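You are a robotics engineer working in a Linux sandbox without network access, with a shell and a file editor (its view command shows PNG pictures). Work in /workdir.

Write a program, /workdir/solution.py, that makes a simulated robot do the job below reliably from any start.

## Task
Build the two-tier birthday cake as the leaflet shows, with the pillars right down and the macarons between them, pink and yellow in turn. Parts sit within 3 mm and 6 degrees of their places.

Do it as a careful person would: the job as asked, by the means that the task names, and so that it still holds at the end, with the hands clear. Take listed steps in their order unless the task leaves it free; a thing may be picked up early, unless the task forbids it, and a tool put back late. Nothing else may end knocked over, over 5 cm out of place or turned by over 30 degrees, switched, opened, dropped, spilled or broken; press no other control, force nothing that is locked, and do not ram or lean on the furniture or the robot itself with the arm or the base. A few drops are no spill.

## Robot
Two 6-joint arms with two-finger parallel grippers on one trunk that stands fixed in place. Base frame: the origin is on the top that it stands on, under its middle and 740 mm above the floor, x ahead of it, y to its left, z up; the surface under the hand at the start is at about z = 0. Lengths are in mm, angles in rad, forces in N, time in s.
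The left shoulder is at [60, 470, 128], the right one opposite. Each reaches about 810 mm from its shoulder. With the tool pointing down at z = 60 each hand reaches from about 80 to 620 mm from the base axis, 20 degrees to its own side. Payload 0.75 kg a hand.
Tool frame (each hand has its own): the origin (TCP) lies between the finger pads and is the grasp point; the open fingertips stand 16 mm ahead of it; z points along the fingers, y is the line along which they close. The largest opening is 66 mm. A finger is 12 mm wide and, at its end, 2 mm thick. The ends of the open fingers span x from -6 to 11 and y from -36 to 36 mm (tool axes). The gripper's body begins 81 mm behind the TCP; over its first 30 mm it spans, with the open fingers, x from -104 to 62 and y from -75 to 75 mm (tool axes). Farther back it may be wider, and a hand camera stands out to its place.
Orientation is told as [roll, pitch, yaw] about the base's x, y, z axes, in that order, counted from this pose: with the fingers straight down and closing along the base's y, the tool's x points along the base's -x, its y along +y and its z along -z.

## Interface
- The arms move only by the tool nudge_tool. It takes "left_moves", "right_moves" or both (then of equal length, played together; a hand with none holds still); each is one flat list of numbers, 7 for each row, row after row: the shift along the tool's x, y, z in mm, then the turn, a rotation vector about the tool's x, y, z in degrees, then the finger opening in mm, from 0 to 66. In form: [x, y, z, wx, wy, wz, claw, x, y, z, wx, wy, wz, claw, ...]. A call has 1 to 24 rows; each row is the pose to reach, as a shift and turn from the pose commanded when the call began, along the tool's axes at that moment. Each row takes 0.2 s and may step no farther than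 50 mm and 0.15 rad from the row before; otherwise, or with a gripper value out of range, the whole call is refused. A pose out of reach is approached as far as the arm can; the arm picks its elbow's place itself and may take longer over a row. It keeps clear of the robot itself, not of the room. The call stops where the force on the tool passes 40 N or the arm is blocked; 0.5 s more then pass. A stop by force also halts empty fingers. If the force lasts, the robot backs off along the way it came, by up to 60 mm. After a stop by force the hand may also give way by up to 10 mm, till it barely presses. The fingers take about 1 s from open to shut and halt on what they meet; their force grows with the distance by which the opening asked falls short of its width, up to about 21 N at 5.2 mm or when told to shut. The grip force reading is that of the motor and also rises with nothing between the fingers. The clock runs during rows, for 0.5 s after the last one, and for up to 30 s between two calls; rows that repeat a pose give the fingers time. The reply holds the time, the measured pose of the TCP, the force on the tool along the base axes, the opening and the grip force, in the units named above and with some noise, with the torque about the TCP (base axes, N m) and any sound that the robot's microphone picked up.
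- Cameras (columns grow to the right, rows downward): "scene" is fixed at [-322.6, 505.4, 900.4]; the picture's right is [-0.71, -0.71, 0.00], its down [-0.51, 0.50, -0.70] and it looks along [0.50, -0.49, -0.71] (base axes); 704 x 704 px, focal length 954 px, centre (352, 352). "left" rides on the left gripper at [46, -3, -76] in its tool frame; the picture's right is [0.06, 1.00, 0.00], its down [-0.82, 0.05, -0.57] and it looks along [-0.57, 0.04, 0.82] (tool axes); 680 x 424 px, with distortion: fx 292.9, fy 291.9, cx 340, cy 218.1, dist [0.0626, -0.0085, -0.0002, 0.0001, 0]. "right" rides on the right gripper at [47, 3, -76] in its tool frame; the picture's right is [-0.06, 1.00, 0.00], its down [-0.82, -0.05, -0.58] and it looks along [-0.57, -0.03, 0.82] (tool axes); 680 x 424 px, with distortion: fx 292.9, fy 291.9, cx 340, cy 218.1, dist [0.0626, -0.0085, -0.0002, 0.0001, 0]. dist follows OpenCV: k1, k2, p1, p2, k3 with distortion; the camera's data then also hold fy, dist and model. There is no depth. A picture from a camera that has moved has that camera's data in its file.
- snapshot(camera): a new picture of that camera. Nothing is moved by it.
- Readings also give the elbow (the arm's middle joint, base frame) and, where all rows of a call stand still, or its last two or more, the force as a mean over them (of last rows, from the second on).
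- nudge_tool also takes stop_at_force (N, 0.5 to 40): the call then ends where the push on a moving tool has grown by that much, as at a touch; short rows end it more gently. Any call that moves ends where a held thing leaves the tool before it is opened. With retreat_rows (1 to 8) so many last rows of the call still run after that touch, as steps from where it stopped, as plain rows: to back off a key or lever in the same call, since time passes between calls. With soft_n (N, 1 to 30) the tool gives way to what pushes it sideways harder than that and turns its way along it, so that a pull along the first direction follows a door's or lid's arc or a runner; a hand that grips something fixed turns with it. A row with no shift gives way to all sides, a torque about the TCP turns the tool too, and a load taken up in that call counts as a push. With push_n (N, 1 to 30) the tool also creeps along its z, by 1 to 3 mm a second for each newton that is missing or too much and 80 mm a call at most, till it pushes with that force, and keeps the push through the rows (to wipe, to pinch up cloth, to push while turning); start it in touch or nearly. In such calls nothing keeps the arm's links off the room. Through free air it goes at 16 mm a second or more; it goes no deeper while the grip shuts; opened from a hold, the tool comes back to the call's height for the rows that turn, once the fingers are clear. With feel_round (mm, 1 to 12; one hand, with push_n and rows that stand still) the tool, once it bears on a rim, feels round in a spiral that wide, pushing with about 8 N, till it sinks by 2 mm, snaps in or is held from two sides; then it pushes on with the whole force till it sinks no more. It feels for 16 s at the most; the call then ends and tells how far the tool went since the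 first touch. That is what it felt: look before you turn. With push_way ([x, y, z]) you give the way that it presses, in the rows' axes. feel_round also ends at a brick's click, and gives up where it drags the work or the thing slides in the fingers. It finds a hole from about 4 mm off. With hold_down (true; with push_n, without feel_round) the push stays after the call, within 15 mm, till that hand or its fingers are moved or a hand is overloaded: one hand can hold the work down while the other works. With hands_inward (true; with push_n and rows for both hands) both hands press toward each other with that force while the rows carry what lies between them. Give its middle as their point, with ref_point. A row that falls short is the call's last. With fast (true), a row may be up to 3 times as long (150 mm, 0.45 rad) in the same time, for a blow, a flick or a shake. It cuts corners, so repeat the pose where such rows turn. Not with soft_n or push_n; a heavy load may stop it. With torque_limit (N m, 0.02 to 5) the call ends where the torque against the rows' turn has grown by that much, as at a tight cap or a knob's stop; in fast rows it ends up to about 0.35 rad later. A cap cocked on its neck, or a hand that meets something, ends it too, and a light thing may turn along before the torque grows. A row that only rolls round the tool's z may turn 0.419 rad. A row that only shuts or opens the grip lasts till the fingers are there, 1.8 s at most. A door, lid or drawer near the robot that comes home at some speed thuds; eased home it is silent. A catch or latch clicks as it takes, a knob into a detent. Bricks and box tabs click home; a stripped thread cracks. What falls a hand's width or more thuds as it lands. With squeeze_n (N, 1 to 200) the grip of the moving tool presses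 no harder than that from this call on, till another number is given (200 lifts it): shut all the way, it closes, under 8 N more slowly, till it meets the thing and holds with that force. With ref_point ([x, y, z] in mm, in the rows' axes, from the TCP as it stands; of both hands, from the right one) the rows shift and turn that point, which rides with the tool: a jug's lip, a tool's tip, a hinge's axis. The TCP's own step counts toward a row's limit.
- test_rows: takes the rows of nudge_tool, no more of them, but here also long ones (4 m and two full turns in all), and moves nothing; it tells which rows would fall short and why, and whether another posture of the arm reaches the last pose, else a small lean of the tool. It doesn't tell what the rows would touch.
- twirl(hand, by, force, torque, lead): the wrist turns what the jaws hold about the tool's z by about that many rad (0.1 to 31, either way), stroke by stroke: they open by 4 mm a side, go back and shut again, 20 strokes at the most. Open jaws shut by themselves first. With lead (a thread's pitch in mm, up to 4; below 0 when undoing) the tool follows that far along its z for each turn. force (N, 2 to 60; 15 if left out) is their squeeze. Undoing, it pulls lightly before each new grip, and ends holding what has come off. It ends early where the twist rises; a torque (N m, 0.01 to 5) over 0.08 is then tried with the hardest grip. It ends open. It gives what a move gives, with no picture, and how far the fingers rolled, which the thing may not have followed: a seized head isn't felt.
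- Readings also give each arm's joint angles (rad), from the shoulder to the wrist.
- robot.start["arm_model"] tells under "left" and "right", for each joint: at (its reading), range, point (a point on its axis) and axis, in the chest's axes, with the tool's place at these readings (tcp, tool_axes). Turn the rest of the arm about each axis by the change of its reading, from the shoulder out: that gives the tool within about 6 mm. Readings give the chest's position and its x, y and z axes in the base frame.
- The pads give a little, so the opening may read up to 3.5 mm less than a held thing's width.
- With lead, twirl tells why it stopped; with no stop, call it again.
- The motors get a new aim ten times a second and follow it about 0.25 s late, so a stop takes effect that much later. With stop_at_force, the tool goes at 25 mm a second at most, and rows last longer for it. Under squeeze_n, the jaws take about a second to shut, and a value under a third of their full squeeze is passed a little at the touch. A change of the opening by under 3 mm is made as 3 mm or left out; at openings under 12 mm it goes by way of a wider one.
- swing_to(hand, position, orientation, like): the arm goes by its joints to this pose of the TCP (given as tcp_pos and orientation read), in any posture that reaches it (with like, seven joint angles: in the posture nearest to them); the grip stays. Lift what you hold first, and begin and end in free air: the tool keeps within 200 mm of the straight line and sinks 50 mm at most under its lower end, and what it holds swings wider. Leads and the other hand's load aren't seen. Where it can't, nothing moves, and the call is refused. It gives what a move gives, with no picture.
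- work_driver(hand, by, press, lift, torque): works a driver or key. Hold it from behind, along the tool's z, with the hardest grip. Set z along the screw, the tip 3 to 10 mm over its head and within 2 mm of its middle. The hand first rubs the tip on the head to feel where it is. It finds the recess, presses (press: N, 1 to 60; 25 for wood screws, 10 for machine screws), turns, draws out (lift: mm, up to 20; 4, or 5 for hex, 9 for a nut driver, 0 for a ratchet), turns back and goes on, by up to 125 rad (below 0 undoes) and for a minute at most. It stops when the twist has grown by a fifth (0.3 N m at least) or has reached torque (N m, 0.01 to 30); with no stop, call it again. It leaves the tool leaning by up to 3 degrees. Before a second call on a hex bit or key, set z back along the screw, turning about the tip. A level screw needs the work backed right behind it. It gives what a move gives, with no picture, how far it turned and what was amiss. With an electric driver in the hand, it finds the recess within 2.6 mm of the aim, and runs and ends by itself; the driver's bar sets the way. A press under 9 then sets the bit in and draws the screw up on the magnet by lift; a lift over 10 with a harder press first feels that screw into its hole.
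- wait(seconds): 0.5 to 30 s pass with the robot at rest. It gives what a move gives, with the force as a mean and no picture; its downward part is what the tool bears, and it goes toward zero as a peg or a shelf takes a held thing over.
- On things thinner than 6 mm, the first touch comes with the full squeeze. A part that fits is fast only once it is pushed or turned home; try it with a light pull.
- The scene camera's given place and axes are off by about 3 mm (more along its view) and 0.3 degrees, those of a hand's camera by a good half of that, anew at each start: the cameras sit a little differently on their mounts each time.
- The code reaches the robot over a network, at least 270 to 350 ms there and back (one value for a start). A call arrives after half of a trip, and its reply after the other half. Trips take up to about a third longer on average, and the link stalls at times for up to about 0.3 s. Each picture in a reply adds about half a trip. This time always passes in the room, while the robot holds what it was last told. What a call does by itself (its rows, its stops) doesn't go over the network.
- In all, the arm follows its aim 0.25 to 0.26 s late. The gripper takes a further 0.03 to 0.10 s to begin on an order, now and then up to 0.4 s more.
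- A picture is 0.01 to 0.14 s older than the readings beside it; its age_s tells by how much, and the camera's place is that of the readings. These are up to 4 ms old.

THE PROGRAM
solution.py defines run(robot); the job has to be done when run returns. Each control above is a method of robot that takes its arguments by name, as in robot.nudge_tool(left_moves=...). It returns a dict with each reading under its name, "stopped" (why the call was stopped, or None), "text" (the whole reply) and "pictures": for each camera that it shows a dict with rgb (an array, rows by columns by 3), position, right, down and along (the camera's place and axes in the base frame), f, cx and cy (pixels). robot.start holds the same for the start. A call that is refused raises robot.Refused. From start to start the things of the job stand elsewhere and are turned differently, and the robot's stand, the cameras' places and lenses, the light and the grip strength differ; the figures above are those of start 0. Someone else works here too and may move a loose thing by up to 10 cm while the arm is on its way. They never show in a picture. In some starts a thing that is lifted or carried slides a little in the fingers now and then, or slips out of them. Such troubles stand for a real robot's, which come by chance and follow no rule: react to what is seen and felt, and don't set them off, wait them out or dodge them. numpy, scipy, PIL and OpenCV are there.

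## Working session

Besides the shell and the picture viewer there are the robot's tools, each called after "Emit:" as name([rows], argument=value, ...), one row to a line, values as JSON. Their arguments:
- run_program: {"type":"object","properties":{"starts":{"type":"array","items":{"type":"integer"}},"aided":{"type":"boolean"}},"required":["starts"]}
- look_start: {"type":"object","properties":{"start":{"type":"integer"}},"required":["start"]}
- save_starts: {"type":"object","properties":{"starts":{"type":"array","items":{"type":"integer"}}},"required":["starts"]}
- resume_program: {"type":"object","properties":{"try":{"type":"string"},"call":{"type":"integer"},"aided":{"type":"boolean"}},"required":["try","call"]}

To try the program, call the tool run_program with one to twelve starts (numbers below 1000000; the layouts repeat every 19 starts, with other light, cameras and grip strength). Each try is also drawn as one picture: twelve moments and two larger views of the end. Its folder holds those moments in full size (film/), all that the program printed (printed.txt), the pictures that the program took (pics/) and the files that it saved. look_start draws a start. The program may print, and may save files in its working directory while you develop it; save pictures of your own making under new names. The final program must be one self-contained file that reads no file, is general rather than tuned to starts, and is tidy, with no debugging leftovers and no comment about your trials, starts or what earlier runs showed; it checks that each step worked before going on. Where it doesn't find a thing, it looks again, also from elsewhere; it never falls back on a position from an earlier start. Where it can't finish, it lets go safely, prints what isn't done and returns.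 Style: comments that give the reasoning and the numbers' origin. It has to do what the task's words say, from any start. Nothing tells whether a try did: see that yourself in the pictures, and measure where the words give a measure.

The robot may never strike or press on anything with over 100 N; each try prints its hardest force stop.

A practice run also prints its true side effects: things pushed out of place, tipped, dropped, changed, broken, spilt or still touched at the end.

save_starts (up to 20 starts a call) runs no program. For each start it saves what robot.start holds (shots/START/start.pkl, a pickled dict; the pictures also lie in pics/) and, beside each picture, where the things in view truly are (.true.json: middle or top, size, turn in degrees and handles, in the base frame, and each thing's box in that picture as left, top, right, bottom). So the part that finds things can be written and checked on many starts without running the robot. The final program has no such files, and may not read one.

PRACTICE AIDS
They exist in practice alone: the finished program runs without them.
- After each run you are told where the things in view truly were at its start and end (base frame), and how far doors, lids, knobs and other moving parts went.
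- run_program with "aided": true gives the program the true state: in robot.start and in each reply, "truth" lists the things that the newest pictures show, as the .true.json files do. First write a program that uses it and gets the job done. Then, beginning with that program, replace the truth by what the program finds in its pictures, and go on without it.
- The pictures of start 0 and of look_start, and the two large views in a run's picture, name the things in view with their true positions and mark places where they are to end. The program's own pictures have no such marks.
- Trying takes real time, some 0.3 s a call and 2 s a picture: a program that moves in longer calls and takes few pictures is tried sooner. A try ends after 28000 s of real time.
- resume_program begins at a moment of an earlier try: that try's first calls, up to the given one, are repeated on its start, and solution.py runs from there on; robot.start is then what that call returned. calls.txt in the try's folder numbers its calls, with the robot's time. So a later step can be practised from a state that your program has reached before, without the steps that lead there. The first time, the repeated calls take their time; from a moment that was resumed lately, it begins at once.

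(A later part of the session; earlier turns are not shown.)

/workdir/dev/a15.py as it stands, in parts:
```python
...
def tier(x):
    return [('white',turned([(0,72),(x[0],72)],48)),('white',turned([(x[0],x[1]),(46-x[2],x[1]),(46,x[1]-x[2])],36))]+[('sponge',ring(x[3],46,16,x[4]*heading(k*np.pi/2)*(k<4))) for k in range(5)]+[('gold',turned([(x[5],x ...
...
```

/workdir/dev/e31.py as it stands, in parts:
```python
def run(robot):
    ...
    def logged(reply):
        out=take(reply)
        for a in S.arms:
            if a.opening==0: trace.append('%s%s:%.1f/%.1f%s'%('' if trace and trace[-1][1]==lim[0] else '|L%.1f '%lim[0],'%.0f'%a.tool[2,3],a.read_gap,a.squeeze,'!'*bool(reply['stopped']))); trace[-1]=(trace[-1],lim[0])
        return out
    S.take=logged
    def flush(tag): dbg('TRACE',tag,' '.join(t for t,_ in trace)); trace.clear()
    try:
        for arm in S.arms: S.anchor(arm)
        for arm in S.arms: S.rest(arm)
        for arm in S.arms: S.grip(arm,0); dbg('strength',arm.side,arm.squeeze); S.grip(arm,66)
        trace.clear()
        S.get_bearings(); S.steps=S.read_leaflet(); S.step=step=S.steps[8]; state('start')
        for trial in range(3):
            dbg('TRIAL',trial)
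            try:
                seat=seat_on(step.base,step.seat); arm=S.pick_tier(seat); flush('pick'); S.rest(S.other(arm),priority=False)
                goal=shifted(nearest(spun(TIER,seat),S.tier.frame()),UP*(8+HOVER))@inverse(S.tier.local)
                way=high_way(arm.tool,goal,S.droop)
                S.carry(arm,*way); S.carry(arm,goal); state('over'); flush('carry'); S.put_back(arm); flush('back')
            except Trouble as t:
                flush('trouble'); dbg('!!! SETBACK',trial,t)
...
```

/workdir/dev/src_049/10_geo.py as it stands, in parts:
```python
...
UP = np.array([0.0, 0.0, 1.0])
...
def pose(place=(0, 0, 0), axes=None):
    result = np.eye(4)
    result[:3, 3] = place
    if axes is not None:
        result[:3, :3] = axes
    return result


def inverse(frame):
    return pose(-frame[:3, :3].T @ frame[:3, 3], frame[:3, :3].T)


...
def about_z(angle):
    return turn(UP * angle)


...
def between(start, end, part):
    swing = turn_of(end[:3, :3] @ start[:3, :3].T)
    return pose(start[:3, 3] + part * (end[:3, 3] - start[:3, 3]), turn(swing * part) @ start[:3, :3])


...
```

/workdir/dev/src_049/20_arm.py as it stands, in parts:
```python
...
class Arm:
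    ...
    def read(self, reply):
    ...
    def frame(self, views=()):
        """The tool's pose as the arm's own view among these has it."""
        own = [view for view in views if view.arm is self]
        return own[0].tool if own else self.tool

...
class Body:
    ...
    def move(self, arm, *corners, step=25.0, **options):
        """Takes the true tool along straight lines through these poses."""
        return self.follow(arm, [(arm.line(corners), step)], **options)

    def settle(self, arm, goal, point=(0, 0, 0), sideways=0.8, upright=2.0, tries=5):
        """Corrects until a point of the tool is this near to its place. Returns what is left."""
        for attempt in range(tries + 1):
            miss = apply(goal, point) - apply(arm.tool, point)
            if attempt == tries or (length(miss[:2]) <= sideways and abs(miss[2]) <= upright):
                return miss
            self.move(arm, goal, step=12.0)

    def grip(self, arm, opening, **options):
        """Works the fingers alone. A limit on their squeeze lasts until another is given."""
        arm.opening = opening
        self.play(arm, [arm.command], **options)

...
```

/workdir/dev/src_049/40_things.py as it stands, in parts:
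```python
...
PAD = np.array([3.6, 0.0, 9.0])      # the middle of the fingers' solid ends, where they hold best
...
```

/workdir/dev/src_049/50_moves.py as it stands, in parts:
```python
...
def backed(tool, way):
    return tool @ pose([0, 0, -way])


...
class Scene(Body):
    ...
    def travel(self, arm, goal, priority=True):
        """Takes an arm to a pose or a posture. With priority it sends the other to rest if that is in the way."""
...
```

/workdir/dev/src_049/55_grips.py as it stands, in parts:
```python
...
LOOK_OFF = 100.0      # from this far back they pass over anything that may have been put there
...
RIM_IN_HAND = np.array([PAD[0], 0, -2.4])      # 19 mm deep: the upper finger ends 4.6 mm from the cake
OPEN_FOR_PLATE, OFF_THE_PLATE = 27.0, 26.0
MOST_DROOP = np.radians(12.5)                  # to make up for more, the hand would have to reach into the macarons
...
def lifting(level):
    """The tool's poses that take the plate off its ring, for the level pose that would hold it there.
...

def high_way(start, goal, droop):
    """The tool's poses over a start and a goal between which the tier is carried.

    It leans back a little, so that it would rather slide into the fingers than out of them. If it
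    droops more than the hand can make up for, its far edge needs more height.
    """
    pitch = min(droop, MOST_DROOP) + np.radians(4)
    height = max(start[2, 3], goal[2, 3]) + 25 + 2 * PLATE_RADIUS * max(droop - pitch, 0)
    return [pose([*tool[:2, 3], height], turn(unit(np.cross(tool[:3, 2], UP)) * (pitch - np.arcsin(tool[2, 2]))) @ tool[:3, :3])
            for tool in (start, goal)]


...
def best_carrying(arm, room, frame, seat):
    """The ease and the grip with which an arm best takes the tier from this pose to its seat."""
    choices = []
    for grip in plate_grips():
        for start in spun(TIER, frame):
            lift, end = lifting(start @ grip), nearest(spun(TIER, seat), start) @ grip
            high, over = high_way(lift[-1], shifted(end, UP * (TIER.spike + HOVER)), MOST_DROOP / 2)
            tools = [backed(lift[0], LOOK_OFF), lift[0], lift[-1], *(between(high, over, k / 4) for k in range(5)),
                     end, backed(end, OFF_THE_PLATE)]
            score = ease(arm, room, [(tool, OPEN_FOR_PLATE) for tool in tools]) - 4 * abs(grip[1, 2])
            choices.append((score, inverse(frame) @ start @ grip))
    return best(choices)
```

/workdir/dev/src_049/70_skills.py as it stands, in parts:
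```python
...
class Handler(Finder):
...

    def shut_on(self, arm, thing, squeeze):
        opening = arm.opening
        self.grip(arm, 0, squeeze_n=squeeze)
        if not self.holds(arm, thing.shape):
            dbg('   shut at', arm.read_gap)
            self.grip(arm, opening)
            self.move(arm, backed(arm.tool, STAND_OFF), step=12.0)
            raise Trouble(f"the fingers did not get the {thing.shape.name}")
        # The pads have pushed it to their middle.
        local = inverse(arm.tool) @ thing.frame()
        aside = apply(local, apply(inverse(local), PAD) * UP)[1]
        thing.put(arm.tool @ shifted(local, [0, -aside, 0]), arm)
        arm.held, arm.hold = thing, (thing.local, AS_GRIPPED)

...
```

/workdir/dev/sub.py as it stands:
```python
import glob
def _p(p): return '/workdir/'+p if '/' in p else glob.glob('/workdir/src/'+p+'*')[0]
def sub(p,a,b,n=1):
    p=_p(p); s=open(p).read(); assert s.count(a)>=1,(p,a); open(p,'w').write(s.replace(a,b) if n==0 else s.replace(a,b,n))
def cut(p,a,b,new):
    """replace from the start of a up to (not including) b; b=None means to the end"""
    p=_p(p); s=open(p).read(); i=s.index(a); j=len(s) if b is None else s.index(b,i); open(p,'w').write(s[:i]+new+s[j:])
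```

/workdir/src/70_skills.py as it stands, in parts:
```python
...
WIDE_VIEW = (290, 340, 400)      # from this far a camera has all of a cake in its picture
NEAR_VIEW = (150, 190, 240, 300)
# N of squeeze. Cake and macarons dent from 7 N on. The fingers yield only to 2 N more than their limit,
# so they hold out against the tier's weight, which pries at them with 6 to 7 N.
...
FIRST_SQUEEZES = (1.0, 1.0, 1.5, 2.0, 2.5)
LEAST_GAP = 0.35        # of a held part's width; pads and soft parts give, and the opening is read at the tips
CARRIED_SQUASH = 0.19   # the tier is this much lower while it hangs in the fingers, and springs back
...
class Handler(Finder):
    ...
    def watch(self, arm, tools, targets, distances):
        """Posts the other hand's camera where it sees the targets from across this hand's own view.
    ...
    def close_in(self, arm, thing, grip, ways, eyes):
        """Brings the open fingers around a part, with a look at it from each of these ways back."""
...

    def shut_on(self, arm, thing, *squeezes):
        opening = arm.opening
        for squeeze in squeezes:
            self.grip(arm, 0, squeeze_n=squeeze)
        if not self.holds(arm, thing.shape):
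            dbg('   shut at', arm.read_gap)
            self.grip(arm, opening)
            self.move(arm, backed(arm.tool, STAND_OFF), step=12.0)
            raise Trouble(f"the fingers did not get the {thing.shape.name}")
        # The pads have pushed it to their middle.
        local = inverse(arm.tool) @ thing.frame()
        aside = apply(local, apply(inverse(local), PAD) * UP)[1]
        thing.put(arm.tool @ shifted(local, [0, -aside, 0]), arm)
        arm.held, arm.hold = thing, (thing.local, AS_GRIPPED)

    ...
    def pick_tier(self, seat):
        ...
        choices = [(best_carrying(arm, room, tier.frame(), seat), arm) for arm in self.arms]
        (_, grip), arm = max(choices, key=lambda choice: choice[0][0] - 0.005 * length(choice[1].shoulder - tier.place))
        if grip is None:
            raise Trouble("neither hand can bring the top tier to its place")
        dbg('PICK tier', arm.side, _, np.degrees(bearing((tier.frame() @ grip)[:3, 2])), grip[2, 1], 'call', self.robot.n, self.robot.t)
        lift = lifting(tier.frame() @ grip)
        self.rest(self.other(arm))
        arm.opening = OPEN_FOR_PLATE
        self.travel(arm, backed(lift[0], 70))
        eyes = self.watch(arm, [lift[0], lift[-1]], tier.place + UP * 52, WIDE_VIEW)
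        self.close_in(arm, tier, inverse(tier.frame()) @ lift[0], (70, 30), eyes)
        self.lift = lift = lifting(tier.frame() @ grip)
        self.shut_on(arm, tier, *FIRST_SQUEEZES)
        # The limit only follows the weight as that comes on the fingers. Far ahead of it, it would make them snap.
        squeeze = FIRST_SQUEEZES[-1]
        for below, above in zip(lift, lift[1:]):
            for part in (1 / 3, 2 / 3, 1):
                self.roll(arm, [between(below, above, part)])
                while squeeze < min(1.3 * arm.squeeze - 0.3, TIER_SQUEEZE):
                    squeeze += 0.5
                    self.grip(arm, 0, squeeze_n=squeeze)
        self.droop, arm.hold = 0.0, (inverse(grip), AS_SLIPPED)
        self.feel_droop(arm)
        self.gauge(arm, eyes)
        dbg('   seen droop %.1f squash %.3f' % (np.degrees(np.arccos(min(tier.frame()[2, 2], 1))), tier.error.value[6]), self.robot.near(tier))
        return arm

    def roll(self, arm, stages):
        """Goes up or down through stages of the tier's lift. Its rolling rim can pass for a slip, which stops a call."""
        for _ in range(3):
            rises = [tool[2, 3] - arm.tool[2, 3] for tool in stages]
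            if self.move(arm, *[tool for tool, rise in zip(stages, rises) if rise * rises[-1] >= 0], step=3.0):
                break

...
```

```bash
cd /workdir; grep -v '~~' runs/061_start95/dbg.txt | cut -c1-260
```

```text
      fit001 top tier 0.80
around [ 0.19 -1.01 -0.33] TRUE [299.0, -274.0, 69.0] tilt 0 yaw -106.0 est-true [-0.5 -0.6  4. ]
CYC (12, (3.5, 4.0, 4.5, 5.0), 2.0) dz -0.4 13.7/1.9 t1 13.7/2.0 UN 12.5/1.6 t1 10.6/3.1 t1 10.1/3.7 t1 10.1/4.3 [299.0, -275.0, 70.0] low 15.1
CYC (-12, (3.5, 4.0, 4.5, 5.0), 2.0) dz -0.5 15.4/2.3 t1 14.4/3.3 UN 13.0/2.9 t0 12.2/2.3 t1 10.1/3.9 t2 10.1/3.1 [299.0, -273.0, 70.0] low 14.9
CYC (12, (3.5, 4.0, 4.5, 5.0), 2.0) dz -0.1 15.1/2.4 t0 14.2/1.8 UN 12.0/3.5 t2 10.8/2.3 t1 10.1/4.0 t2 10.1/4.0 [298.0, -274.0, 71.0] low 15.1
CYC (-12, (3.5, 4.0, 4.5, 5.0), 2.0) dz -1.0 15.6/2.4 t0 14.9/2.4 UN 13.0/3.5 t1 11.5/2.6 t1 10.1/3.5 t2 10.1/3.2 [298.0, -272.0, 70.0] low 14.9
CYC (12, (4.5, 4.5, 5.0, 5.0), 2.0) dz -0.3 14.4/3.9 t1 13.9/3.5 UN 11.8/3.8 t1 10.8/3.1 t1 10.1/3.4 t1 10.1/3.9 [298.0, -273.0, 70.0] low 15.1
CYC (-12, (4.5, 4.5, 5.0, 5.0), 2.0) dz -0.5 15.1/4.2 t1 14.6/2.9 UN 12.7/4.1 t2 11.0/4.7 t2 10.1/4.0 t1 10.1/3.4 [298.0, -271.0, 70.0] low 14.9
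CYC (12, (4.5, 4.5, 5.0, 5.0), 2.0) dz -0.3 14.6/8.4 t1 13.9/2.8 UN 12.0/2.9 t2 10.6/3.7 t2 9.8/4.4 t2 9.8/4.6 [297.0, -272.0, 71.0] low 15.1
CYC (-12, (4.5, 4.5, 5.0, 5.0), 2.0) dz 0.0 14.6/3.0 t1 14.4/2.5 UN 12.7/3.6 t1 11.3/3.8 t1 10.1/3.6 t1 10.1/3.2 [298.0, -270.0, 70.0] low 14.9
CYC (12, (2.5, 3.5, 4.5, 5.0), 2.0) dz -1.0 14.9/1.7 t0 14.4/0.8 UN 12.7/1.5 t1 10.3/4.4 t2 10.1/3.5 t2 10.1/3.5 [297.0, -271.0, 70.0] low 15.1
CYC (-12, (2.5, 3.5, 4.5, 5.0), 2.0) dz 0.1 11.8/5.1 t8 8.9/4.0 UN 9.4/3.9 t8 9.6/4.3 t7 9.8/5.8 t6 9.8/4.5 [296.0, -262.0, 76.0] low 14.9
CYC (12, (2.5, 3.5, 4.5, 5.0), 2.0) dz -0.2 14.4/7.4 t6 12.0/3.5 UN 12.2/3.4 t6 9.6/4.6 t7 9.6/4.2 t6 9.6/4.0 [296.0, -260.0, 74.0] low 15.1
CYC (-12, (2.5, 3.5, 4.5, 5.0), 2.0) dz 0.3 10.1/3.5 t14 10.1/3.5 UN 9.8/2.5 t11 7.2/9.2 t9 7.2/9.1 t6 7.0/8.8 [295.0, -259.0, 75.0] low 14.9
CYC (8, (3.5, 4.0, 5.0), 2.0) dz -1.5 12.5/3.6 t7 12.0/2.5 UN 9.4/4.3 t7 8.2/4.9 t7 7.9/5.1 [296.0, -261.0, 74.0] low 14.9
CYC (-8, (3.5, 4.0, 5.0), 2.0) dz 0.3 8.4/2.4 t11 8.4/2.6 UN 7.9/4.4 t7 7.9/4.1 t7 7.9/4.3 [296.0, -259.0, 74.0] low 14.8
CYC (8, (3.5, 4.0, 5.0), 2.0) dz 0.1 12.5/3.4 t6 12.2/2.9 UN 7.2/15.0 t7 6.2/13.4 t7 6.5/13.3 [297.0, -257.0, 74.0] low 14.9
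CYC (-8, (3.5, 4.0, 5.0), 2.0) dz -1.2 8.4/3.6 t10 8.2/2.9 UN 6.5/5.9 t9 6.7/6.1 t8 6.7/5.7 [296.0, -256.0, 75.0] low 14.8
CYC (12, (5.5, 5.5, 5.5), 3.0) dz -0.2 12.0/5.4 t7 11.5/3.1 UN 8.4/4.5 t8 8.2/3.6 t7 8.2/4.0 [296.0, -258.0, 74.0] low 15.1
CYC (-12, (5.5, 5.5, 5.5), 3.0) dz 0.3 7.2/9.8 t16 6.2/7.8 UN 6.2/5.9 t10 6.7/6.2 t9 6.7/7.2 [294.0, -255.0, 75.0] low 14.9
CYC (12, (5.5, 5.5, 5.5), 3.0) dz -0.4 12.0/3.7 t7 11.5/3.4 UN 8.6/4.0 t8 8.4/2.9 t7 8.4/3.5 [296.0, -257.0, 73.0] low 15.1
CYC (-12, (5.5, 5.5, 5.5), 3.0) dz -0.6 7.7/4.8 t14 6.0/4.8 UN 6.0/5.6 t10 6.7/7.0 t8 6.7/7.0 [295.0, -250.0, 76.0] low 14.9
```

```bash
cd /workdir && python3 - <<'EOF'
exec(open('/workdir/dev/sub.py').read())
cut('70_','# N of squeeze. Cake','LEAST_GAP = ','''# N of squeeze; cake and macarons dent from 7 N on. The fingers yield only to 2 N more than their limit,
# so the last one holds out against the tier's weight, which pries at them with 6 to 7 N.
FULL_SQUEEZE, MACARON_SQUEEZE, TIER_SQUEEZE, CARRYING_SQUEEZE = 200.0, 4.0, 4.5, 5.5
''')
sub('70_','''    def shut_on(self, arm, thing, *squeezes):
        opening = arm.opening
        for squeeze in squeezes:
            self.grip(arm, 0, squeeze_n=squeeze)
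''','''    def shut_on(self, arm, thing, squeeze):
        opening = arm.opening
        self.grip(arm, 0, squeeze_n=squeeze)
''')
cut('70_','        self.travel(arm, backed(lift[0], 70))','        self.droop, arm.hold = 0.0','''        self.travel(arm, backed(askew(lift[0]), 70))
        eyes = self.watch(arm, [askew(lift[0]), lift[-1]], tier.place + UP * 52, WIDE_VIEW)
        self.close_in(arm, tier, inverse(tier.frame()) @ askew(lift[0]), (70, 30), eyes)
        self.lift = lift = lifting(tier.frame() @ grip)
        self.shut_on(arm, tier, TIER_SQUEEZE)
        # The fingers follow what they hold only if that is slow: as they come square, and as the weight comes on them.
        for part in (1.0, 2 / 3, 1 / 3, 0.0):
            self.move(arm, askew(lift[0], part), step=2.0)
        for (below, above), part in itertools.product(zip(lift, lift[1:]), (0.5, 1.0)):
            self.roll(arm, [between(below, above, part)])
            if above is lift[3] and part == 0.5:
                self.grip(arm, 0, squeeze_n=CARRYING_SQUEEZE)
''')
sub('55_','''def high_way(''','''def askew(tool, part=1.0):
    """The tool's pose rolled about the fingers, so that they meet the plate's rim with their edges, 4 mm early.

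    Closing fingers may jump on by 3 mm at the touch. Square on the rim that would crush the tier; askew it only rocks it.
    """
    middle = PAD * [0.5, 0, 0]
    return tool @ pose(middle, about_z(np.radians(14) * part)) @ pose(-middle)


def high_way(''')
sub('55_','OPEN_FOR_PLATE, OFF_THE_PLATE = 27.0, 26.0','OPEN_FOR_PLATE, OFF_THE_PLATE = 28.0, 26.0')
sub('55_','tools = [backed(lift[0], LOOK_OFF), lift[0], lift[-1],','tools = [backed(askew(lift[0]), LOOK_OFF), askew(lift[0]), lift[0], lift[-1],')
s=open('dev/e31.py').read()
s=s.replace("    try:\n        for arm in S.arms: S.anchor","""    shut=S.shut_on; reps=[6]
    def many(arm,thing,sq):
        for k in range(reps[0]):
            goal=askew(S.lift[0]); S.grip(arm,0,squeeze_n=sq); trace.append(('t%d'%R.truth['small white cake'][0]['tilt'],lim[0]))
            for part in (1.0,2/3,1/3,0.): S.move(arm,askew(S.lift[0],part),step=2.)
            t=R.truth['small white cake'][0]; trace.append(('t%d %s'%(t['tilt'],t['centre']),lim[0])); flush('cyc')
            S.grip(arm,OPEN_FOR_PLATE,squeeze_n=200); S.move(arm,goal,step=8.); S.settle(arm,goal,PAD,sideways=1.2,upright=1.5,tries=4)
        reps[0]=0
        shut(arm,thing,sq)
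    try:
        for arm in S.arms: S.anchor""").replace("for trial in range(3):","for trial in range(2):\n            if trial==1: S.shut_on=many")
open('dev/e34.py','w').write(s)
EOF
./build.sh dev/e34.py; sed -n '/def pick_tier/,/def roll/p' src/70_skills.py
```

```text
2347 solution.py
    def pick_tier(self, seat):
        tier = self.tier
        if tier not in self.things or self.cake not in self.things:
            raise Trouble("a cake is not to be seen")
        room = self.room([tier])
        choices = [(best_carrying(arm, room, tier.frame(), seat), arm) for arm in self.arms]
        (_, grip), arm = max(choices, key=lambda choice: choice[0][0] - 0.005 * length(choice[1].shoulder - tier.place))
        if grip is None:
            raise Trouble("neither hand can bring the top tier to its place")
        dbg('PICK tier', arm.side, _, np.degrees(bearing((tier.frame() @ grip)[:3, 2])), grip[2, 1], 'call', self.robot.n, self.robot.t)
        lift = lifting(tier.frame() @ grip)
        self.rest(self.other(arm))
        arm.opening = OPEN_FOR_PLATE
        self.travel(arm, backed(askew(lift[0]), 70))
        eyes = self.watch(arm, [askew(lift[0]), lift[-1]], tier.place + UP * 52, WIDE_VIEW)
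        self.close_in(arm, tier, inverse(tier.frame()) @ askew(lift[0]), (70, 30), eyes)
        self.lift = lift = lifting(tier.frame() @ grip)
        self.shut_on(arm, tier, TIER_SQUEEZE)
        # The fingers follow what they hold only if that is slow: as they come square, and as the weight comes on them.
        for part in (1.0, 2 / 3, 1 / 3, 0.0):
            self.move(arm, askew(lift[0], part), step=2.0)
        for (below, above), part in itertools.product(zip(lift, lift[1:]), (0.5, 1.0)):
            self.roll(arm, [between(below, above, part)])
            if above is lift[3] and part == 0.5:
                self.grip(arm, 0, squeeze_n=CARRYING_SQUEEZE)
        self.droop, arm.hold = 0.0, (inverse(grip), AS_SLIPPED)
        self.feel_droop(arm)
        self.gauge(arm, eyes)
        dbg('   seen droop %.1f squash %.3f' % (np.degrees(np.arccos(min(tier.frame()[2, 2], 1))), tier.error.value[6]), self.robot.near(tier))
        return arm

    def roll(self, arm, stages):
```

Emit:
run_program(starts=[95,96,100,83,84,85,86,87,88,89,90,91], aided=true)

```text
start 95: the program ran to its end; ended at 597 s after 232 calls; force stops 0; side effects: none; picture: runs/062_start95/film.png
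truly, at the start (base frame, mm): large blue cake middle [265.0, -46.0, 35.0], turned -90.0 degrees; white cake pillar middle [96.0, 230.0, 59.0], turned -125.0 degrees; white cake pillar middle [70.0, 193.0, 59.0], turned -125.0 degrees; white cake pillar middle [44.0, 156.0, 59.0], turned -125.0 degrees; pink macaron middle [67.0, -107.0, 11.0], turned -16.0 degrees; yellow macaron middle [204.0, -205.0, 11.0], turned -86.0 degrees; pink macaron middle [261.0, -478.0, 11.0], turned -76.0 degrees; yellow macaron middle [214.0, -386.0, 11.0], turned 76.0 degrees; small white cake middle [299.0, -274.0, 69.0], turned -106.0 degrees; red candle middle [327.0, 275.0, 45.0], turned -64.0 degrees; red candle middle [345.0, 239.0, 45.0], turned -64.0 degrees; red candle middle [380.0, 167.0, 45.0], turned -64.0 degrees; red candle middle [398.0, 131.0, 45.0], turned -64.0 degrees; gold star topper middle [211.0, 407.0, 6.0], turned 178.0 degrees; steel riser ring middle [299.0, -274.0, 25.0], turned -106.0 degrees; cake leaflet middle [552.0, -142.0, 133.0], turned -93.0 degrees
truly, at the end (base frame, mm): large blue cake middle [265.0, -46.0, 35.0], turned -90.0 degrees; white cake pillar middle [96.0, 230.0, 59.0], turned -125.0 degrees; white cake pillar middle [70.0, 193.0, 59.0], turned -125.0 degrees; white cake pillar middle [44.0, 156.0, 59.0], turned -125.0 degrees; white cake pillar middle [18.0, 119.0, 59.0], turned -125.0 degrees; pink macaron middle [67.0, -107.0, 11.0], turned -16.0 degrees; yellow macaron middle [204.0, -205.0, 11.0], turned -86.0 degrees; pink macaron middle [261.0, -478.0, 11.0], turned -76.0 degrees; yellow macaron middle [214.0, -386.0, 11.0], turned 76.0 degrees; small white cake middle [294.0, -273.0, 69.0], turned -99.0 degrees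; red candle middle [327.0, 275.0, 45.0], turned -64.0 degrees; red candle middle [345.0, 239.0, 45.0], turned -64.0 degrees; red candle middle [380.0, 167.0, 45.0], turned -64.0 degrees; red candle middle [398.0, 131.0, 45.0], turned -64.0 degrees; gold star topper middle [211.0, 407.0, 6.0], turned 178.0 degrees; steel riser ring middle [295.0, -274.0, 25.0], turned -103.0 degrees

start 96: the program ran to its end; ended at 601 s after 232 calls; force stops 0; side effects: tc upper broken; picture: runs/062_start96/film.png
truly, at the start (base frame, mm): large blue cake middle [299.0, 59.0, 35.0], turned -92.0 degrees; white cake pillar middle [221.0, 380.0, 59.0], turned -100.0 degrees; white cake pillar middle [213.0, 336.0, 59.0], turned -100.0 degrees; white cake pillar middle [205.0, 291.0, 59.0], turned -100.0 degrees; white cake pillar middle [197.0, 247.0, 59.0], turned -100.0 degrees; pink macaron middle [351.0, -106.0, 11.0], turned -82.0 degrees; yellow macaron middle [178.0, -178.0, 11.0], turned -75.0 degrees; pink macaron middle [144.0, -273.0, 11.0], turned -129.0 degrees; yellow macaron middle [207.0, -266.0, 11.0], turned -84.0 degrees; small white cake middle [356.0, -193.0, 69.0], turned -102.0 degrees; red candle middle [337.0, 411.0, 45.0], turned -69.0 degrees; red candle middle [352.0, 373.0, 45.0], turned -69.0 degrees; red candle middle [380.0, 298.0, 45.0], turned -69.0 degrees; red candle middle [394.0, 261.0, 45.0], turned -69.0 degrees; gold star topper middle [440.0, 256.0, 6.0], turned -166.0 degrees; candle block middle [366.0, 336.0, 13.0], turned -69.0 degrees
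truly, at the end (base frame, mm): large blue cake middle [299.0, 59.0, 35.0], turned -92.0 degrees; white cake pillar middle [221.0, 380.0, 59.0], turned -100.0 degrees; white cake pillar middle [213.0, 336.0, 59.0], turned -100.0 degrees; white cake pillar middle [205.0, 291.0, 59.0], turned -100.0 degrees; white cake pillar middle [197.0, 247.0, 59.0], turned -100.0 degrees; pink macaron middle [351.0, -106.0, 11.0], turned -82.0 degrees; yellow macaron middle [178.0, -178.0, 11.0], turned -75.0 degrees; pink macaron middle [144.0, -273.0, 11.0], turned -129.0 degrees; yellow macaron middle [207.0, -266.0, 11.0], turned -84.0 degrees; small white cake middle [436.0, -195.0, 55.0], turned -140.0 degrees; red candle middle [337.0, 411.0, 45.0], turned -69.0 degrees; red candle middle [352.0, 373.0, 45.0], turned -69.0 degrees; red candle middle [380.0, 298.0, 45.0], turned -69.0 degrees; red candle middle [394.0, 261.0, 45.0], turned -69.0 degrees; gold star topper middle [440.0, 256.0, 6.0], turned -166.0 degrees; pillar block middle [209.0, 314.0, 18.0], turned -100.0 degrees

start 100: the program ran to its end; ended at 591 s after 233 calls; force stops 0; side effects: tc upper broken; picture: runs/062_start100/film.png
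truly, at the start (base frame, mm): large blue cake middle [223.0, 12.0, 35.0], turned -90.0 degrees; white cake pillar middle [133.0, 321.0, 59.0], turned -60.0 degrees; white cake pillar middle [156.0, 282.0, 59.0], turned -60.0 degrees; white cake pillar middle [179.0, 243.0, 59.0], turned -60.0 degrees; white cake pillar middle [202.0, 204.0, 59.0], turned -60.0 degrees; pink macaron middle [119.0, -168.0, 11.0], turned -81.0 degrees; yellow macaron middle [236.0, -153.0, 11.0], turned 92.0 degrees; pink macaron middle [61.0, -297.0, 11.0], turned -10.0 degrees; yellow macaron middle [289.0, -360.0, 11.0], turned -66.0 degrees; small white cake middle [277.0, -246.0, 69.0], turned -93.0 degrees; red candle middle [283.0, 365.0, 45.0], turned -85.0 degrees; red candle middle [286.0, 326.0, 45.0], turned -85.0 degrees; red candle middle [293.0, 246.0, 45.0], turned -85.0 degrees; red candle middle [297.0, 206.0, 45.0], turned -85.0 degrees; gold star topper middle [393.0, 118.0, 6.0], turned -39.0 degrees; cake leaflet middle [544.0, -50.0, 133.0], turned -89.0 degrees
truly, at the end (base frame, mm): large blue cake middle [223.0, 12.0, 35.0], turned -90.0 degrees; white cake pillar middle [133.0, 321.0, 59.0], turned -60.0 degrees; white cake pillar middle [156.0, 282.0, 59.0], turned -60.0 degrees; white cake pillar middle [179.0, 243.0, 59.0], turned -60.0 degrees; white cake pillar middle [202.0, 204.0, 59.0], turned -60.0 degrees; pink macaron middle [119.0, -168.0, 11.0], turned -81.0 degrees; yellow macaron middle [236.0, -153.0, 11.0], turned 92.0 degrees; pink macaron middle [61.0, -297.0, 11.0], turned -10.0 degrees; yellow macaron middle [289.0, -360.0, 11.0], turned -66.0 degrees; small white cake middle [300.0, -245.0, 70.0], turned -99.0 degrees; red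 candle middle [283.0, 365.0, 45.0], turned -85.0 degrees; red candle middle [286.0, 326.0, 45.0], turned -85.0 degrees; red candle middle [293.0, 246.0, 45.0], turned -85.0 degrees; red candle middle [297.0, 206.0, 45.0], turned -85.0 degrees; gold star topper middle [393.0, 118.0, 6.0], turned -39.0 degrees; steel riser ring middle [275.0, -257.0, 25.0], turned -92.0 degrees

start 83: the program ran to its end; ended at 598 s after 239 calls; force stops 0; side effects: tc upper broken; picture: runs/062_start83/film.png
truly, at the start (base frame, mm): large blue cake middle [243.0, 63.0, 35.0], turned -94.0 degrees; white cake pillar middle [182.0, 365.0, 59.0], turned -74.0 degrees; white cake pillar middle [194.0, 322.0, 59.0], turned -74.0 degrees; white cake pillar middle [206.0, 278.0, 59.0], turned -74.0 degrees; white cake pillar middle [218.0, 235.0, 59.0], turned -74.0 degrees; pink macaron middle [146.0, -119.0, 11.0], turned -65.0 degrees; yellow macaron middle [210.0, -155.0, 11.0], turned -82.0 degrees; pink macaron middle [260.0, -353.0, 11.0], turned -49.0 degrees; yellow macaron middle [146.0, -215.0, 11.0], turned -157.0 degrees; small white cake middle [329.0, -174.0, 69.0], turned -70.0 degrees; red candle middle [337.0, 417.0, 45.0], turned -95.0 degrees; red candle middle [334.0, 377.0, 45.0], turned -95.0 degrees; red candle middle [327.0, 297.0, 45.0], turned -95.0 degrees; red candle middle [323.0, 257.0, 45.0], turned -95.0 degrees; gold star topper middle [429.0, 378.0, 6.0], turned -177.0 degrees; steel riser ring middle [329.0, -174.0, 25.0], turned -70.0 degrees
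truly, at the end (base frame, mm): large blue cake middle [243.0, 63.0, 35.0], turned -94.0 degrees; white cake pillar middle [182.0, 365.0, 59.0], turned -74.0 degrees; white cake pillar middle [194.0, 322.0, 59.0], turned -74.0 degrees; white cake pillar middle [206.0, 278.0, 59.0], turned -74.0 degrees; white cake pillar middle [218.0, 235.0, 59.0], turned -74.0 degrees; pink macaron middle [146.0, -119.0, 11.0], turned -65.0 degrees; yellow macaron middle [210.0, -155.0, 11.0], turned -82.0 degrees; pink macaron middle [260.0, -353.0, 11.0], turned -49.0 degrees; yellow macaron middle [146.0, -215.0, 11.0], turned -157.0 degrees; small white cake middle [329.0, -125.0, 61.0], turned -80.0 degrees; red candle middle [337.0, 417.0, 45.0], turned -95.0 degrees; red candle middle [334.0, 377.0, 45.0], turned -95.0 degrees; red candle middle [327.0, 297.0, 45.0], turned -95.0 degrees; red candle middle [323.0, 257.0, 45.0], turned -95.0 degrees; gold star topper middle [429.0, 378.0, 6.0], turned -177.0 degrees; candle block middle [330.0, 337.0, 13.0], turned -95.0 degrees

start 84: the program ran to its end; ended at 585 s after 233 calls; force stops 0; side effects: tc upper broken; picture: runs/062_start84/film.png
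truly, at the start (base frame, mm): large blue cake middle [310.0, 0.0, 35.0], turned -90.0 degrees; white cake pillar middle [169.0, 345.0, 59.0], turned -92.0 degrees; white cake pillar middle [168.0, 300.0, 59.0], turned -92.0 degrees; white cake pillar middle [166.0, 255.0, 59.0], turned -92.0 degrees; white cake pillar middle [164.0, 210.0, 59.0], turned -92.0 degrees; pink macaron middle [122.0, -129.0, 11.0], turned -169.0 degrees; yellow macaron middle [159.0, -238.0, 11.0], turned -95.0 degrees; pink macaron middle [119.0, -348.0, 11.0], turned -79.0 degrees; yellow macaron middle [210.0, -335.0, 11.0], turned -124.0 degrees; small white cake middle [329.0, -261.0, 69.0], turned -113.0 degrees; red candle middle [393.0, 324.0, 45.0], turned -117.0 degrees; red candle middle [375.0, 288.0, 45.0], turned -117.0 degrees; red candle middle [339.0, 217.0, 45.0], turned -117.0 degrees; red candle middle [321.0, 181.0, 45.0], turned -117.0 degrees; gold star topper middle [268.0, 311.0, 6.0], turned 163.0 degrees; candle block middle [357.0, 252.0, 13.0], turned -117.0 degrees
truly, at the end (base frame, mm): large blue cake middle [310.0, 0.0, 35.0], turned -90.0 degrees; white cake pillar middle [169.0, 345.0, 59.0], turned -92.0 degrees; white cake pillar middle [168.0, 300.0, 59.0], turned -92.0 degrees; white cake pillar middle [166.0, 255.0, 59.0], turned -92.0 degrees; white cake pillar middle [164.0, 210.0, 59.0], turned -92.0 degrees; pink macaron middle [122.0, -129.0, 11.0], turned -169.0 degrees; yellow macaron middle [159.0, -238.0, 11.0], turned -95.0 degrees; pink macaron middle [119.0, -348.0, 11.0], turned -79.0 degrees; yellow macaron middle [210.0, -335.0, 11.0], turned -124.0 degrees; small white cake middle [369.0, -324.0, 57.0], turned -148.0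 degrees; red candle middle [393.0, 324.0, 45.0], turned -117.0 degrees; red candle middle [375.0, 288.0, 45.0], turned -117.0 degrees; red candle middle [339.0, 217.0, 45.0], turned -117.0 degrees; red candle middle [321.0, 181.0, 45.0], turned -117.0 degrees; gold star topper middle [268.0, 311.0, 6.0], turned 163.0 degrees; steel riser ring middle [312.0, -274.0, 25.0], turned -111.0 degrees

start 85: the program ran to its end; ended at 506 s after 200 calls; force stops 0; side effects: tc upper broken; picture: runs/062_start85/film.png
truly, at the start (base frame, mm): large blue cake middle [350.0, 57.0, 35.0], turned -88.0 degrees; white cake pillar middle [203.0, 370.0, 59.0], turned -80.0 degrees; white cake pillar middle [211.0, 326.0, 59.0], turned -80.0 degrees; white cake pillar middle [219.0, 282.0, 59.0], turned -80.0 degrees; white cake pillar middle [227.0, 238.0, 59.0], turned -80.0 degrees; pink macaron middle [169.0, -30.0, 11.0], turned 86.0 degrees; yellow macaron middle [221.0, -125.0, 11.0], turned -88.0 degrees; pink macaron middle [208.0, -304.0, 11.0], turned -112.0 degrees; yellow macaron middle [346.0, -294.0, 11.0], turned -81.0 degrees; small white cake middle [387.0, -197.0, 69.0], turned -127.0 degrees; red candle middle [358.0, 431.0, 45.0], turned -92.0 degrees; red candle middle [357.0, 391.0, 45.0], turned -92.0 degrees; red candle middle [355.0, 311.0, 45.0], turned -92.0 degrees; red candle middle [353.0, 271.0, 45.0], turned -92.0 degrees; gold star topper middle [475.0, 270.0, 6.0], turned 174.0 degrees; candle block middle [356.0, 351.0, 13.0], turned -92.0 degrees
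truly, at the end (base frame, mm): large blue cake middle [350.0, 57.0, 35.0], turned -88.0 degrees; white cake pillar middle [203.0, 370.0, 59.0], turned -80.0 degrees; white cake pillar middle [211.0, 326.0, 59.0], turned -80.0 degrees; white cake pillar middle [219.0, 282.0, 59.0], turned -80.0 degrees; white cake pillar middle [227.0, 238.0, 59.0], turned -80.0 degrees; pink macaron middle [169.0, -30.0, 11.0], turned 86.0 degrees; yellow macaron middle [221.0, -125.0, 11.0], turned -88.0 degrees; pink macaron middle [208.0, -304.0, 11.0], turned -112.0 degrees; yellow macaron middle [346.0, -294.0, 11.0], turned -81.0 degrees; small white cake middle [255.0, -19.0, 69.0], turned -63.0 degrees; red candle middle [358.0, 431.0, 45.0], turned -92.0 degrees; red candle middle [357.0, 391.0, 45.0], turned -92.0 degrees; red candle middle [355.0, 311.0, 45.0], turned -92.0 degrees; red candle middle [353.0, 271.0, 45.0], turned -92.0 degrees; gold star topper middle [475.0, 270.0, 6.0], turned 174.0 degrees; steel riser ring middle [382.0, -205.0, 25.0], turned -123.0 degrees
eback (most recent call last):
  File "solution.py", line 2342, in run
    S.recover()
    ~~~~~~~~~^^
  File "solution.py", line 2150, in recover
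    self.rest(arm)
    ~~~~~~~~~^^^^^
  File "solution.py", line 1190, in rest
    self.travel(arm, self.rest_posture(arm), priority)
    ~~~~~~~~~~~^^^^^^^^^^^^^^^^^^^^^^^^^^^^^^^^^^^^^^^
  File "solution.py", line 1178, in travel
    raise Trouble(f"the {arm.side} arm was held up on its way")
<run_path>.Trouble: the right arm was held up on its way

start 86: the program ran to its end; ended at 578 s after 235 calls; force stops 0; side effects: tc upper broken; picture: runs/062_start86/film.png
truly, at the start (base frame, mm): large blue cake middle [319.0, -41.0, 35.0], turned -180.0 degrees; white cake pillar middle [201.0, 270.0, 59.0], turned -70.0 degrees; white cake pillar middle [217.0, 228.0, 59.0], turned -70.0 degrees; white cake pillar middle [232.0, 186.0, 59.0], turned -70.0 degrees; white cake pillar middle [248.0, 144.0, 59.0], turned -70.0 degrees; pink macaron middle [149.0, -114.0, 11.0], turned -73.0 degrees; yellow macaron middle [145.0, -225.0, 11.0], turned -83.0 degrees; pink macaron middle [199.0, -311.0, 11.0], turned 68.0 degrees; yellow macaron middle [381.0, -389.0, 11.0], turned -56.0 degrees; small white cake middle [373.0, -278.0, 69.0], turned -98.0 degrees; red candle middle [429.0, 298.0, 45.0], turned -119.0 degrees; red candle middle [410.0, 263.0, 45.0], turned -119.0 degrees; red candle middle [371.0, 193.0, 45.0], turned -119.0 degrees; red candle middle [351.0, 158.0, 45.0], turned -119.0 degrees; gold star topper middle [312.0, 287.0, 6.0], turned -124.0 degrees; candle block middle [390.0, 228.0, 13.0], turned -119.0 degrees
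truly, at the end (base frame, mm): large blue cake middle [319.0, -41.0, 35.0], turned -180.0 degrees; white cake pillar middle [201.0, 270.0, 59.0], turned -70.0 degrees; white cake pillar middle [217.0, 228.0, 59.0], turned -70.0 degrees; white cake pillar middle [232.0, 186.0, 59.0], turned -70.0 degrees; white cake pillar middle [248.0, 144.0, 59.0], turned -70.0 degrees; pink macaron middle [149.0, -114.0, 11.0], turned -73.0 degrees; yellow macaron middle [145.0, -225.0, 11.0], turned -83.0 degrees; pink macaron middle [199.0, -311.0, 11.0], turned 68.0 degrees; yellow macaron middle [381.0, -389.0, 11.0], turned -56.0 degrees; small white cake middle [386.0, -280.0, 75.0], turned -100.0 degrees; red candle middle [429.0, 298.0, 45.0], turned -119.0 degrees; red candle middle [410.0, 263.0, 45.0], turned -119.0 degrees; red candle middle [371.0, 193.0, 45.0], turned -119.0 degrees; red candle middle [351.0, 158.0, 45.0], turned -119.0 degrees; gold star topper middle [312.0, 287.0, 6.0], turned -124.0 degrees; steel riser ring middle [376.0, -283.0, 25.0], turned -97.0 degrees

start 87: the program ran to its end; ended at 565 s after 221 calls; force stops 0; side effects: tc upper broken; picture: runs/062_start87/film.png
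truly, at the start (base frame, mm): large blue cake middle [323.0, 7.0, 35.0], turned -95.0 degrees; white cake pillar middle [266.0, 342.0, 59.0], turned -101.0 degrees; white cake pillar middle [258.0, 297.0, 59.0], turned -101.0 degrees; white cake pillar middle [249.0, 253.0, 59.0], turned -101.0 degrees; white cake pillar middle [240.0, 209.0, 59.0], turned -101.0 degrees; pink macaron middle [152.0, -164.0, 11.0], turned -155.0 degrees; yellow macaron middle [222.0, -241.0, 11.0], turned -104.0 degrees; pink macaron middle [331.0, -394.0, 11.0], turned 143.0 degrees; yellow macaron middle [234.0, -171.0, 11.0], turned -111.0 degrees; small white cake middle [349.0, -235.0, 69.0], turned -66.0 degrees; red candle middle [391.0, 348.0, 45.0], turned -71.0 degrees; red candle middle [404.0, 310.0, 45.0], turned -71.0 degrees; red candle middle [430.0, 234.0, 45.0], turned -71.0 degrees; red candle middle [443.0, 196.0, 45.0], turned -71.0 degrees; gold star topper middle [140.0, 244.0, 6.0], turned 14.0 degrees; pillar block middle [253.0, 275.0, 18.0], turned -101.0 degrees
truly, at the end (base frame, mm): large blue cake middle [323.0, 7.0, 35.0], turned -95.0 degrees; white cake pillar middle [266.0, 342.0, 59.0], turned -101.0 degrees; white cake pillar middle [258.0, 297.0, 59.0], turned -101.0 degrees; white cake pillar middle [249.0, 253.0, 59.0], turned -101.0 degrees; white cake pillar middle [240.0, 209.0, 59.0], turned -101.0 degrees; pink macaron middle [152.0, -164.0, 11.0], turned -155.0 degrees; yellow macaron middle [222.0, -241.0, 11.0], turned -104.0 degrees; pink macaron middle [331.0, -394.0, 11.0], turned 143.0 degrees; yellow macaron middle [234.0, -171.0, 11.0], turned -111.0 degrees; small white cake middle [387.0, -174.0, 57.0], turned -105.0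 degrees; red candle middle [391.0, 348.0, 45.0], turned -71.0 degrees; red candle middle [404.0, 310.0, 45.0], turned -71.0 degrees; red candle middle [430.0, 234.0, 45.0], turned -71.0 degrees; red candle middle [443.0, 196.0, 45.0], turned -71.0 degrees; gold star topper middle [140.0, 244.0, 6.0], turned 14.0 degrees; pillar block middle [253.0, 275.0, 18.0], turned -101.0 degrees

start 88: the program ran to its end; ended at 573 s after 227 calls; force stops 0; side effects: none; picture: runs/062_start88/film.png
truly, at the start (base frame, mm): large blue cake middle [316.0, -49.0, 35.0], turned -91.0 degrees; white cake pillar middle [148.0, 204.0, 59.0], turned -108.0 degrees; white cake pillar middle [135.0, 161.0, 59.0], turned -108.0 degrees; white cake pillar middle [121.0, 118.0, 59.0], turned -108.0 degrees; white cake pillar middle [107.0, 75.0, 59.0], turned -108.0 degrees; pink macaron middle [190.0, -224.0, 11.0], turned -85.0 degrees; yellow macaron middle [226.0, -297.0, 11.0], turned -102.0 degrees; pink macaron middle [296.0, -384.0, 11.0], turned -87.0 degrees; yellow macaron middle [120.0, -315.0, 11.0], turned -73.0 degrees; small white cake middle [390.0, -312.0, 69.0], turned -89.0 degrees; red candle middle [265.0, 276.0, 45.0], turned -90.0 degrees; red candle middle [265.0, 236.0, 45.0], turned -90.0 degrees; red candle middle [264.0, 156.0, 45.0], turned -90.0 degrees; red candle middle [264.0, 116.0, 45.0], turned -90.0 degrees; gold star topper middle [388.0, 296.0, 6.0], turned 58.0 degrees; candle block middle [265.0, 196.0, 13.0], turned -90.0 degrees
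truly, at the end (base frame, mm): large blue cake middle [316.0, -49.0, 35.0], turned -91.0 degrees; white cake pillar middle [148.0, 204.0, 59.0], turned -108.0 degrees; white cake pillar middle [135.0, 161.0, 59.0], turned -108.0 degrees; white cake pillar middle [121.0, 118.0, 59.0], turned -108.0 degrees; white cake pillar middle [107.0, 75.0, 59.0], turned -108.0 degrees; pink macaron middle [190.0, -224.0, 11.0], turned -85.0 degrees; yellow macaron middle [226.0, -297.0, 11.0], turned -102.0 degrees; pink macaron middle [296.0, -384.0, 11.0], turned -87.0 degrees; yellow macaron middle [120.0, -315.0, 11.0], turned -73.0 degrees; small white cake middle [410.0, -308.0, 72.0], turned -103.0 degrees; red candle middle [265.0, 276.0, 45.0], turned -90.0 degrees; red candle middle [265.0, 236.0, 45.0], turned -90.0 degrees; red candle middle [264.0, 156.0, 45.0], turned -90.0 degrees; red candle middle [264.0, 116.0, 45.0], turned -90.0 degrees; gold star topper middle [388.0, 296.0, 6.0], turned 58.0 degrees; steel riser ring middle [391.0, -329.0, 25.0], turned -88.0 degrees

start 89: the program ran to its end; ended at 615 s after 236 calls; force stops 0; side effects: tc upper broken; picture: runs/062_start89/film.png
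truly, at the start (base frame, mm): large blue cake middle [318.0, -31.0, 35.0], turned -88.0 degrees; white cake pillar middle [307.0, 279.0, 59.0], turned -91.0 degrees; white cake pillar middle [306.0, 234.0, 59.0], turned -91.0 degrees; white cake pillar middle [306.0, 189.0, 59.0], turned -91.0 degrees; white cake pillar middle [306.0, 144.0, 59.0], turned -91.0 degrees; pink macaron middle [150.0, -185.0, 11.0], turned 150.0 degrees; yellow macaron middle [265.0, -229.0, 11.0], turned -77.0 degrees; pink macaron middle [181.0, -407.0, 11.0], turned -93.0 degrees; yellow macaron middle [170.0, -331.0, 11.0], turned -119.0 degrees; small white cake middle [381.0, -314.0, 69.0], turned -97.0 degrees; red candle middle [495.0, 287.0, 45.0], turned -107.0 degrees; red candle middle [483.0, 249.0, 45.0], turned -107.0 degrees; red candle middle [459.0, 173.0, 45.0], turned -107.0 degrees; red candle middle [448.0, 134.0, 45.0], turned -107.0 degrees; gold star topper middle [127.0, 231.0, 6.0], turned 136.0 degrees; pillar block middle [306.0, 211.0, 18.0], turned -91.0 degrees
truly, at the end (base frame, mm): large blue cake middle [318.0, -31.0, 35.0], turned -88.0 degrees; white cake pillar middle [307.0, 279.0, 59.0], turned -91.0 degrees; white cake pillar middle [306.0, 234.0, 59.0], turned -91.0 degrees; white cake pillar middle [306.0, 189.0, 59.0], turned -91.0 degrees; white cake pillar middle [306.0, 144.0, 59.0], turned -91.0 degrees; pink macaron middle [150.0, -185.0, 11.0], turned 150.0 degrees; yellow macaron middle [265.0, -229.0, 11.0], turned -77.0 degrees; pink macaron middle [181.0, -407.0, 11.0], turned -93.0 degrees; yellow macaron middle [170.0, -331.0, 11.0], turned -119.0 degrees; small white cake middle [395.0, -318.0, 72.0], turned -104.0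 degrees; red candle middle [495.0, 287.0, 45.0], turned -107.0 degrees; red candle middle [483.0, 249.0, 45.0], turned -107.0 degrees; red candle middle [459.0, 173.0, 45.0], turned -107.0 degrees; red candle middle [448.0, 134.0, 45.0], turned -107.0 degrees; gold star topper middle [127.0, 231.0, 6.0], turned 136.0 degrees; steel riser ring middle [374.0, -328.0, 25.0], turned -100.0 degrees

start 90: the program ran to its end; ended at 585 s after 231 calls; force stops 0; side effects: none; picture: runs/062_start90/film.png
truly, at the start (base frame, mm): large blue cake middle [203.0, -37.0, 35.0], turned -95.0 degrees; white cake pillar middle [157.0, 299.0, 59.0], turned -115.0 degrees; white cake pillar middle [138.0, 258.0, 59.0], turned -115.0 degrees; white cake pillar middle [119.0, 217.0, 59.0], turned -115.0 degrees; white cake pillar middle [100.0, 176.0, 59.0], turned -115.0 degrees; pink macaron middle [-1.0, -113.0, 11.0], turned 38.0 degrees; yellow macaron middle [219.0, -240.0, 11.0], turned -93.0 degrees; pink macaron middle [139.0, -298.0, 11.0], turned -95.0 degrees; yellow macaron middle [62.0, -284.0, 11.0], turned 136.0 degrees; small white cake middle [253.0, -330.0, 69.0], turned -114.0 degrees; red candle middle [255.0, 308.0, 45.0], turned -81.0 degrees; red candle middle [261.0, 269.0, 45.0], turned -75.0 degrees; red candle middle [274.0, 189.0, 45.0], turned -81.0 degrees; red candle middle [280.0, 150.0, 45.0], turned -81.0 degrees; gold star topper middle [342.0, 265.0, 6.0], turned -38.0 degrees; cake leaflet middle [479.0, 13.0, 133.0], turned -98.0 degrees
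truly, at the end (base frame, mm): large blue cake middle [203.0, -37.0, 35.0], turned -95.0 degrees; white cake pillar middle [157.0, 299.0, 59.0], turned -115.0 degrees; white cake pillar middle [138.0, 258.0, 59.0], turned -115.0 degrees; white cake pillar middle [119.0, 217.0, 59.0], turned -115.0 degrees; white cake pillar middle [100.0, 176.0, 59.0], turned -115.0 degrees; pink macaron middle [-1.0, -113.0, 11.0], turned 38.0 degrees; yellow macaron middle [219.0, -240.0, 11.0], turned -93.0 degrees; pink macaron middle [139.0, -298.0, 11.0], turned -95.0 degrees; yellow macaron middle [62.0, -284.0, 11.0], turned 136.0 degrees; small white cake middle [255.0, -335.0, 69.0], turned -105.0 degrees; red candle middle [255.0, 308.0, 45.0], turned -81.0 degrees; red candle middle [261.0, 269.0, 45.0], turned -75.0 degrees; red candle middle [274.0, 189.0, 45.0], turned -81.0 degrees; red candle middle [280.0, 150.0, 45.0], turned -81.0 degrees; gold star topper middle [342.0, 265.0, 6.0], turned -38.0 degrees; steel riser ring middle [257.0, -335.0, 25.0], turned -109.0 degrees

start 91: the program ran to its end; ended at 587 s after 233 calls; force stops 0; side effects: tc upper broken; picture: runs/062_start91/film.png
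truly, at the start (base frame, mm): large blue cake middle [254.0, -12.0, 35.0], turned -85.0 degrees; white cake pillar middle [174.0, 299.0, 59.0], turned -111.0 degrees; white cake pillar middle [158.0, 257.0, 59.0], turned -111.0 degrees; white cake pillar middle [142.0, 215.0, 59.0], turned -111.0 degrees; white cake pillar middle [126.0, 173.0, 59.0], turned -111.0 degrees; pink macaron middle [279.0, -179.0, 11.0], turned -73.0 degrees; yellow macaron middle [228.0, -241.0, 11.0], turned -82.0 degrees; pink macaron middle [345.0, -386.0, 11.0], turned -121.0 degrees; yellow macaron middle [168.0, -234.0, 11.0], turned -90.0 degrees; small white cake middle [384.0, -281.0, 69.0], turned -78.0 degrees; red candle middle [363.0, 306.0, 45.0], turned -64.0 degrees; red candle middle [380.0, 270.0, 45.0], turned -64.0 degrees; red candle middle [415.0, 198.0, 45.0], turned -64.0 degrees; red candle middle [433.0, 162.0, 45.0], turned -64.0 degrees; gold star topper middle [241.0, 415.0, 6.0], turned -135.0 degrees; steel riser ring middle [384.0, -281.0, 25.0], turned -78.0 degrees
truly, at the end (base frame, mm): large blue cake middle [254.0, -12.0, 35.0], turned -85.0 degrees; white cake pillar middle [174.0, 299.0, 59.0], turned -111.0 degrees; white cake pillar middle [158.0, 257.0, 59.0], turned -111.0 degrees; white cake pillar middle [142.0, 215.0, 59.0], turned -111.0 degrees; white cake pillar middle [126.0, 173.0, 59.0], turned -111.0 degrees; pink macaron middle [279.0, -179.0, 11.0], turned -73.0 degrees; yellow macaron middle [228.0, -241.0, 11.0], turned -82.0 degrees; pink macaron middle [345.0, -386.0, 11.0], turned -121.0 degrees; yellow macaron middle [168.0, -234.0, 11.0], turned -90.0 degrees; small white cake middle [394.0, -281.0, 73.0], turned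 -82.0 degrees; red candle middle [363.0, 306.0, 45.0], turned -64.0 degrees; red candle middle [380.0, 270.0, 45.0], turned -64.0 degrees; red candle middle [415.0, 198.0, 45.0], turned -64.0 degrees; red candle middle [433.0, 162.0, 45.0], turned -64.0 degrees; gold star topper middle [241.0, 415.0, 6.0], turned -135.0 degrees; steel riser ring middle [384.0, -297.0, 25.0], turned -80.0 degrees
```

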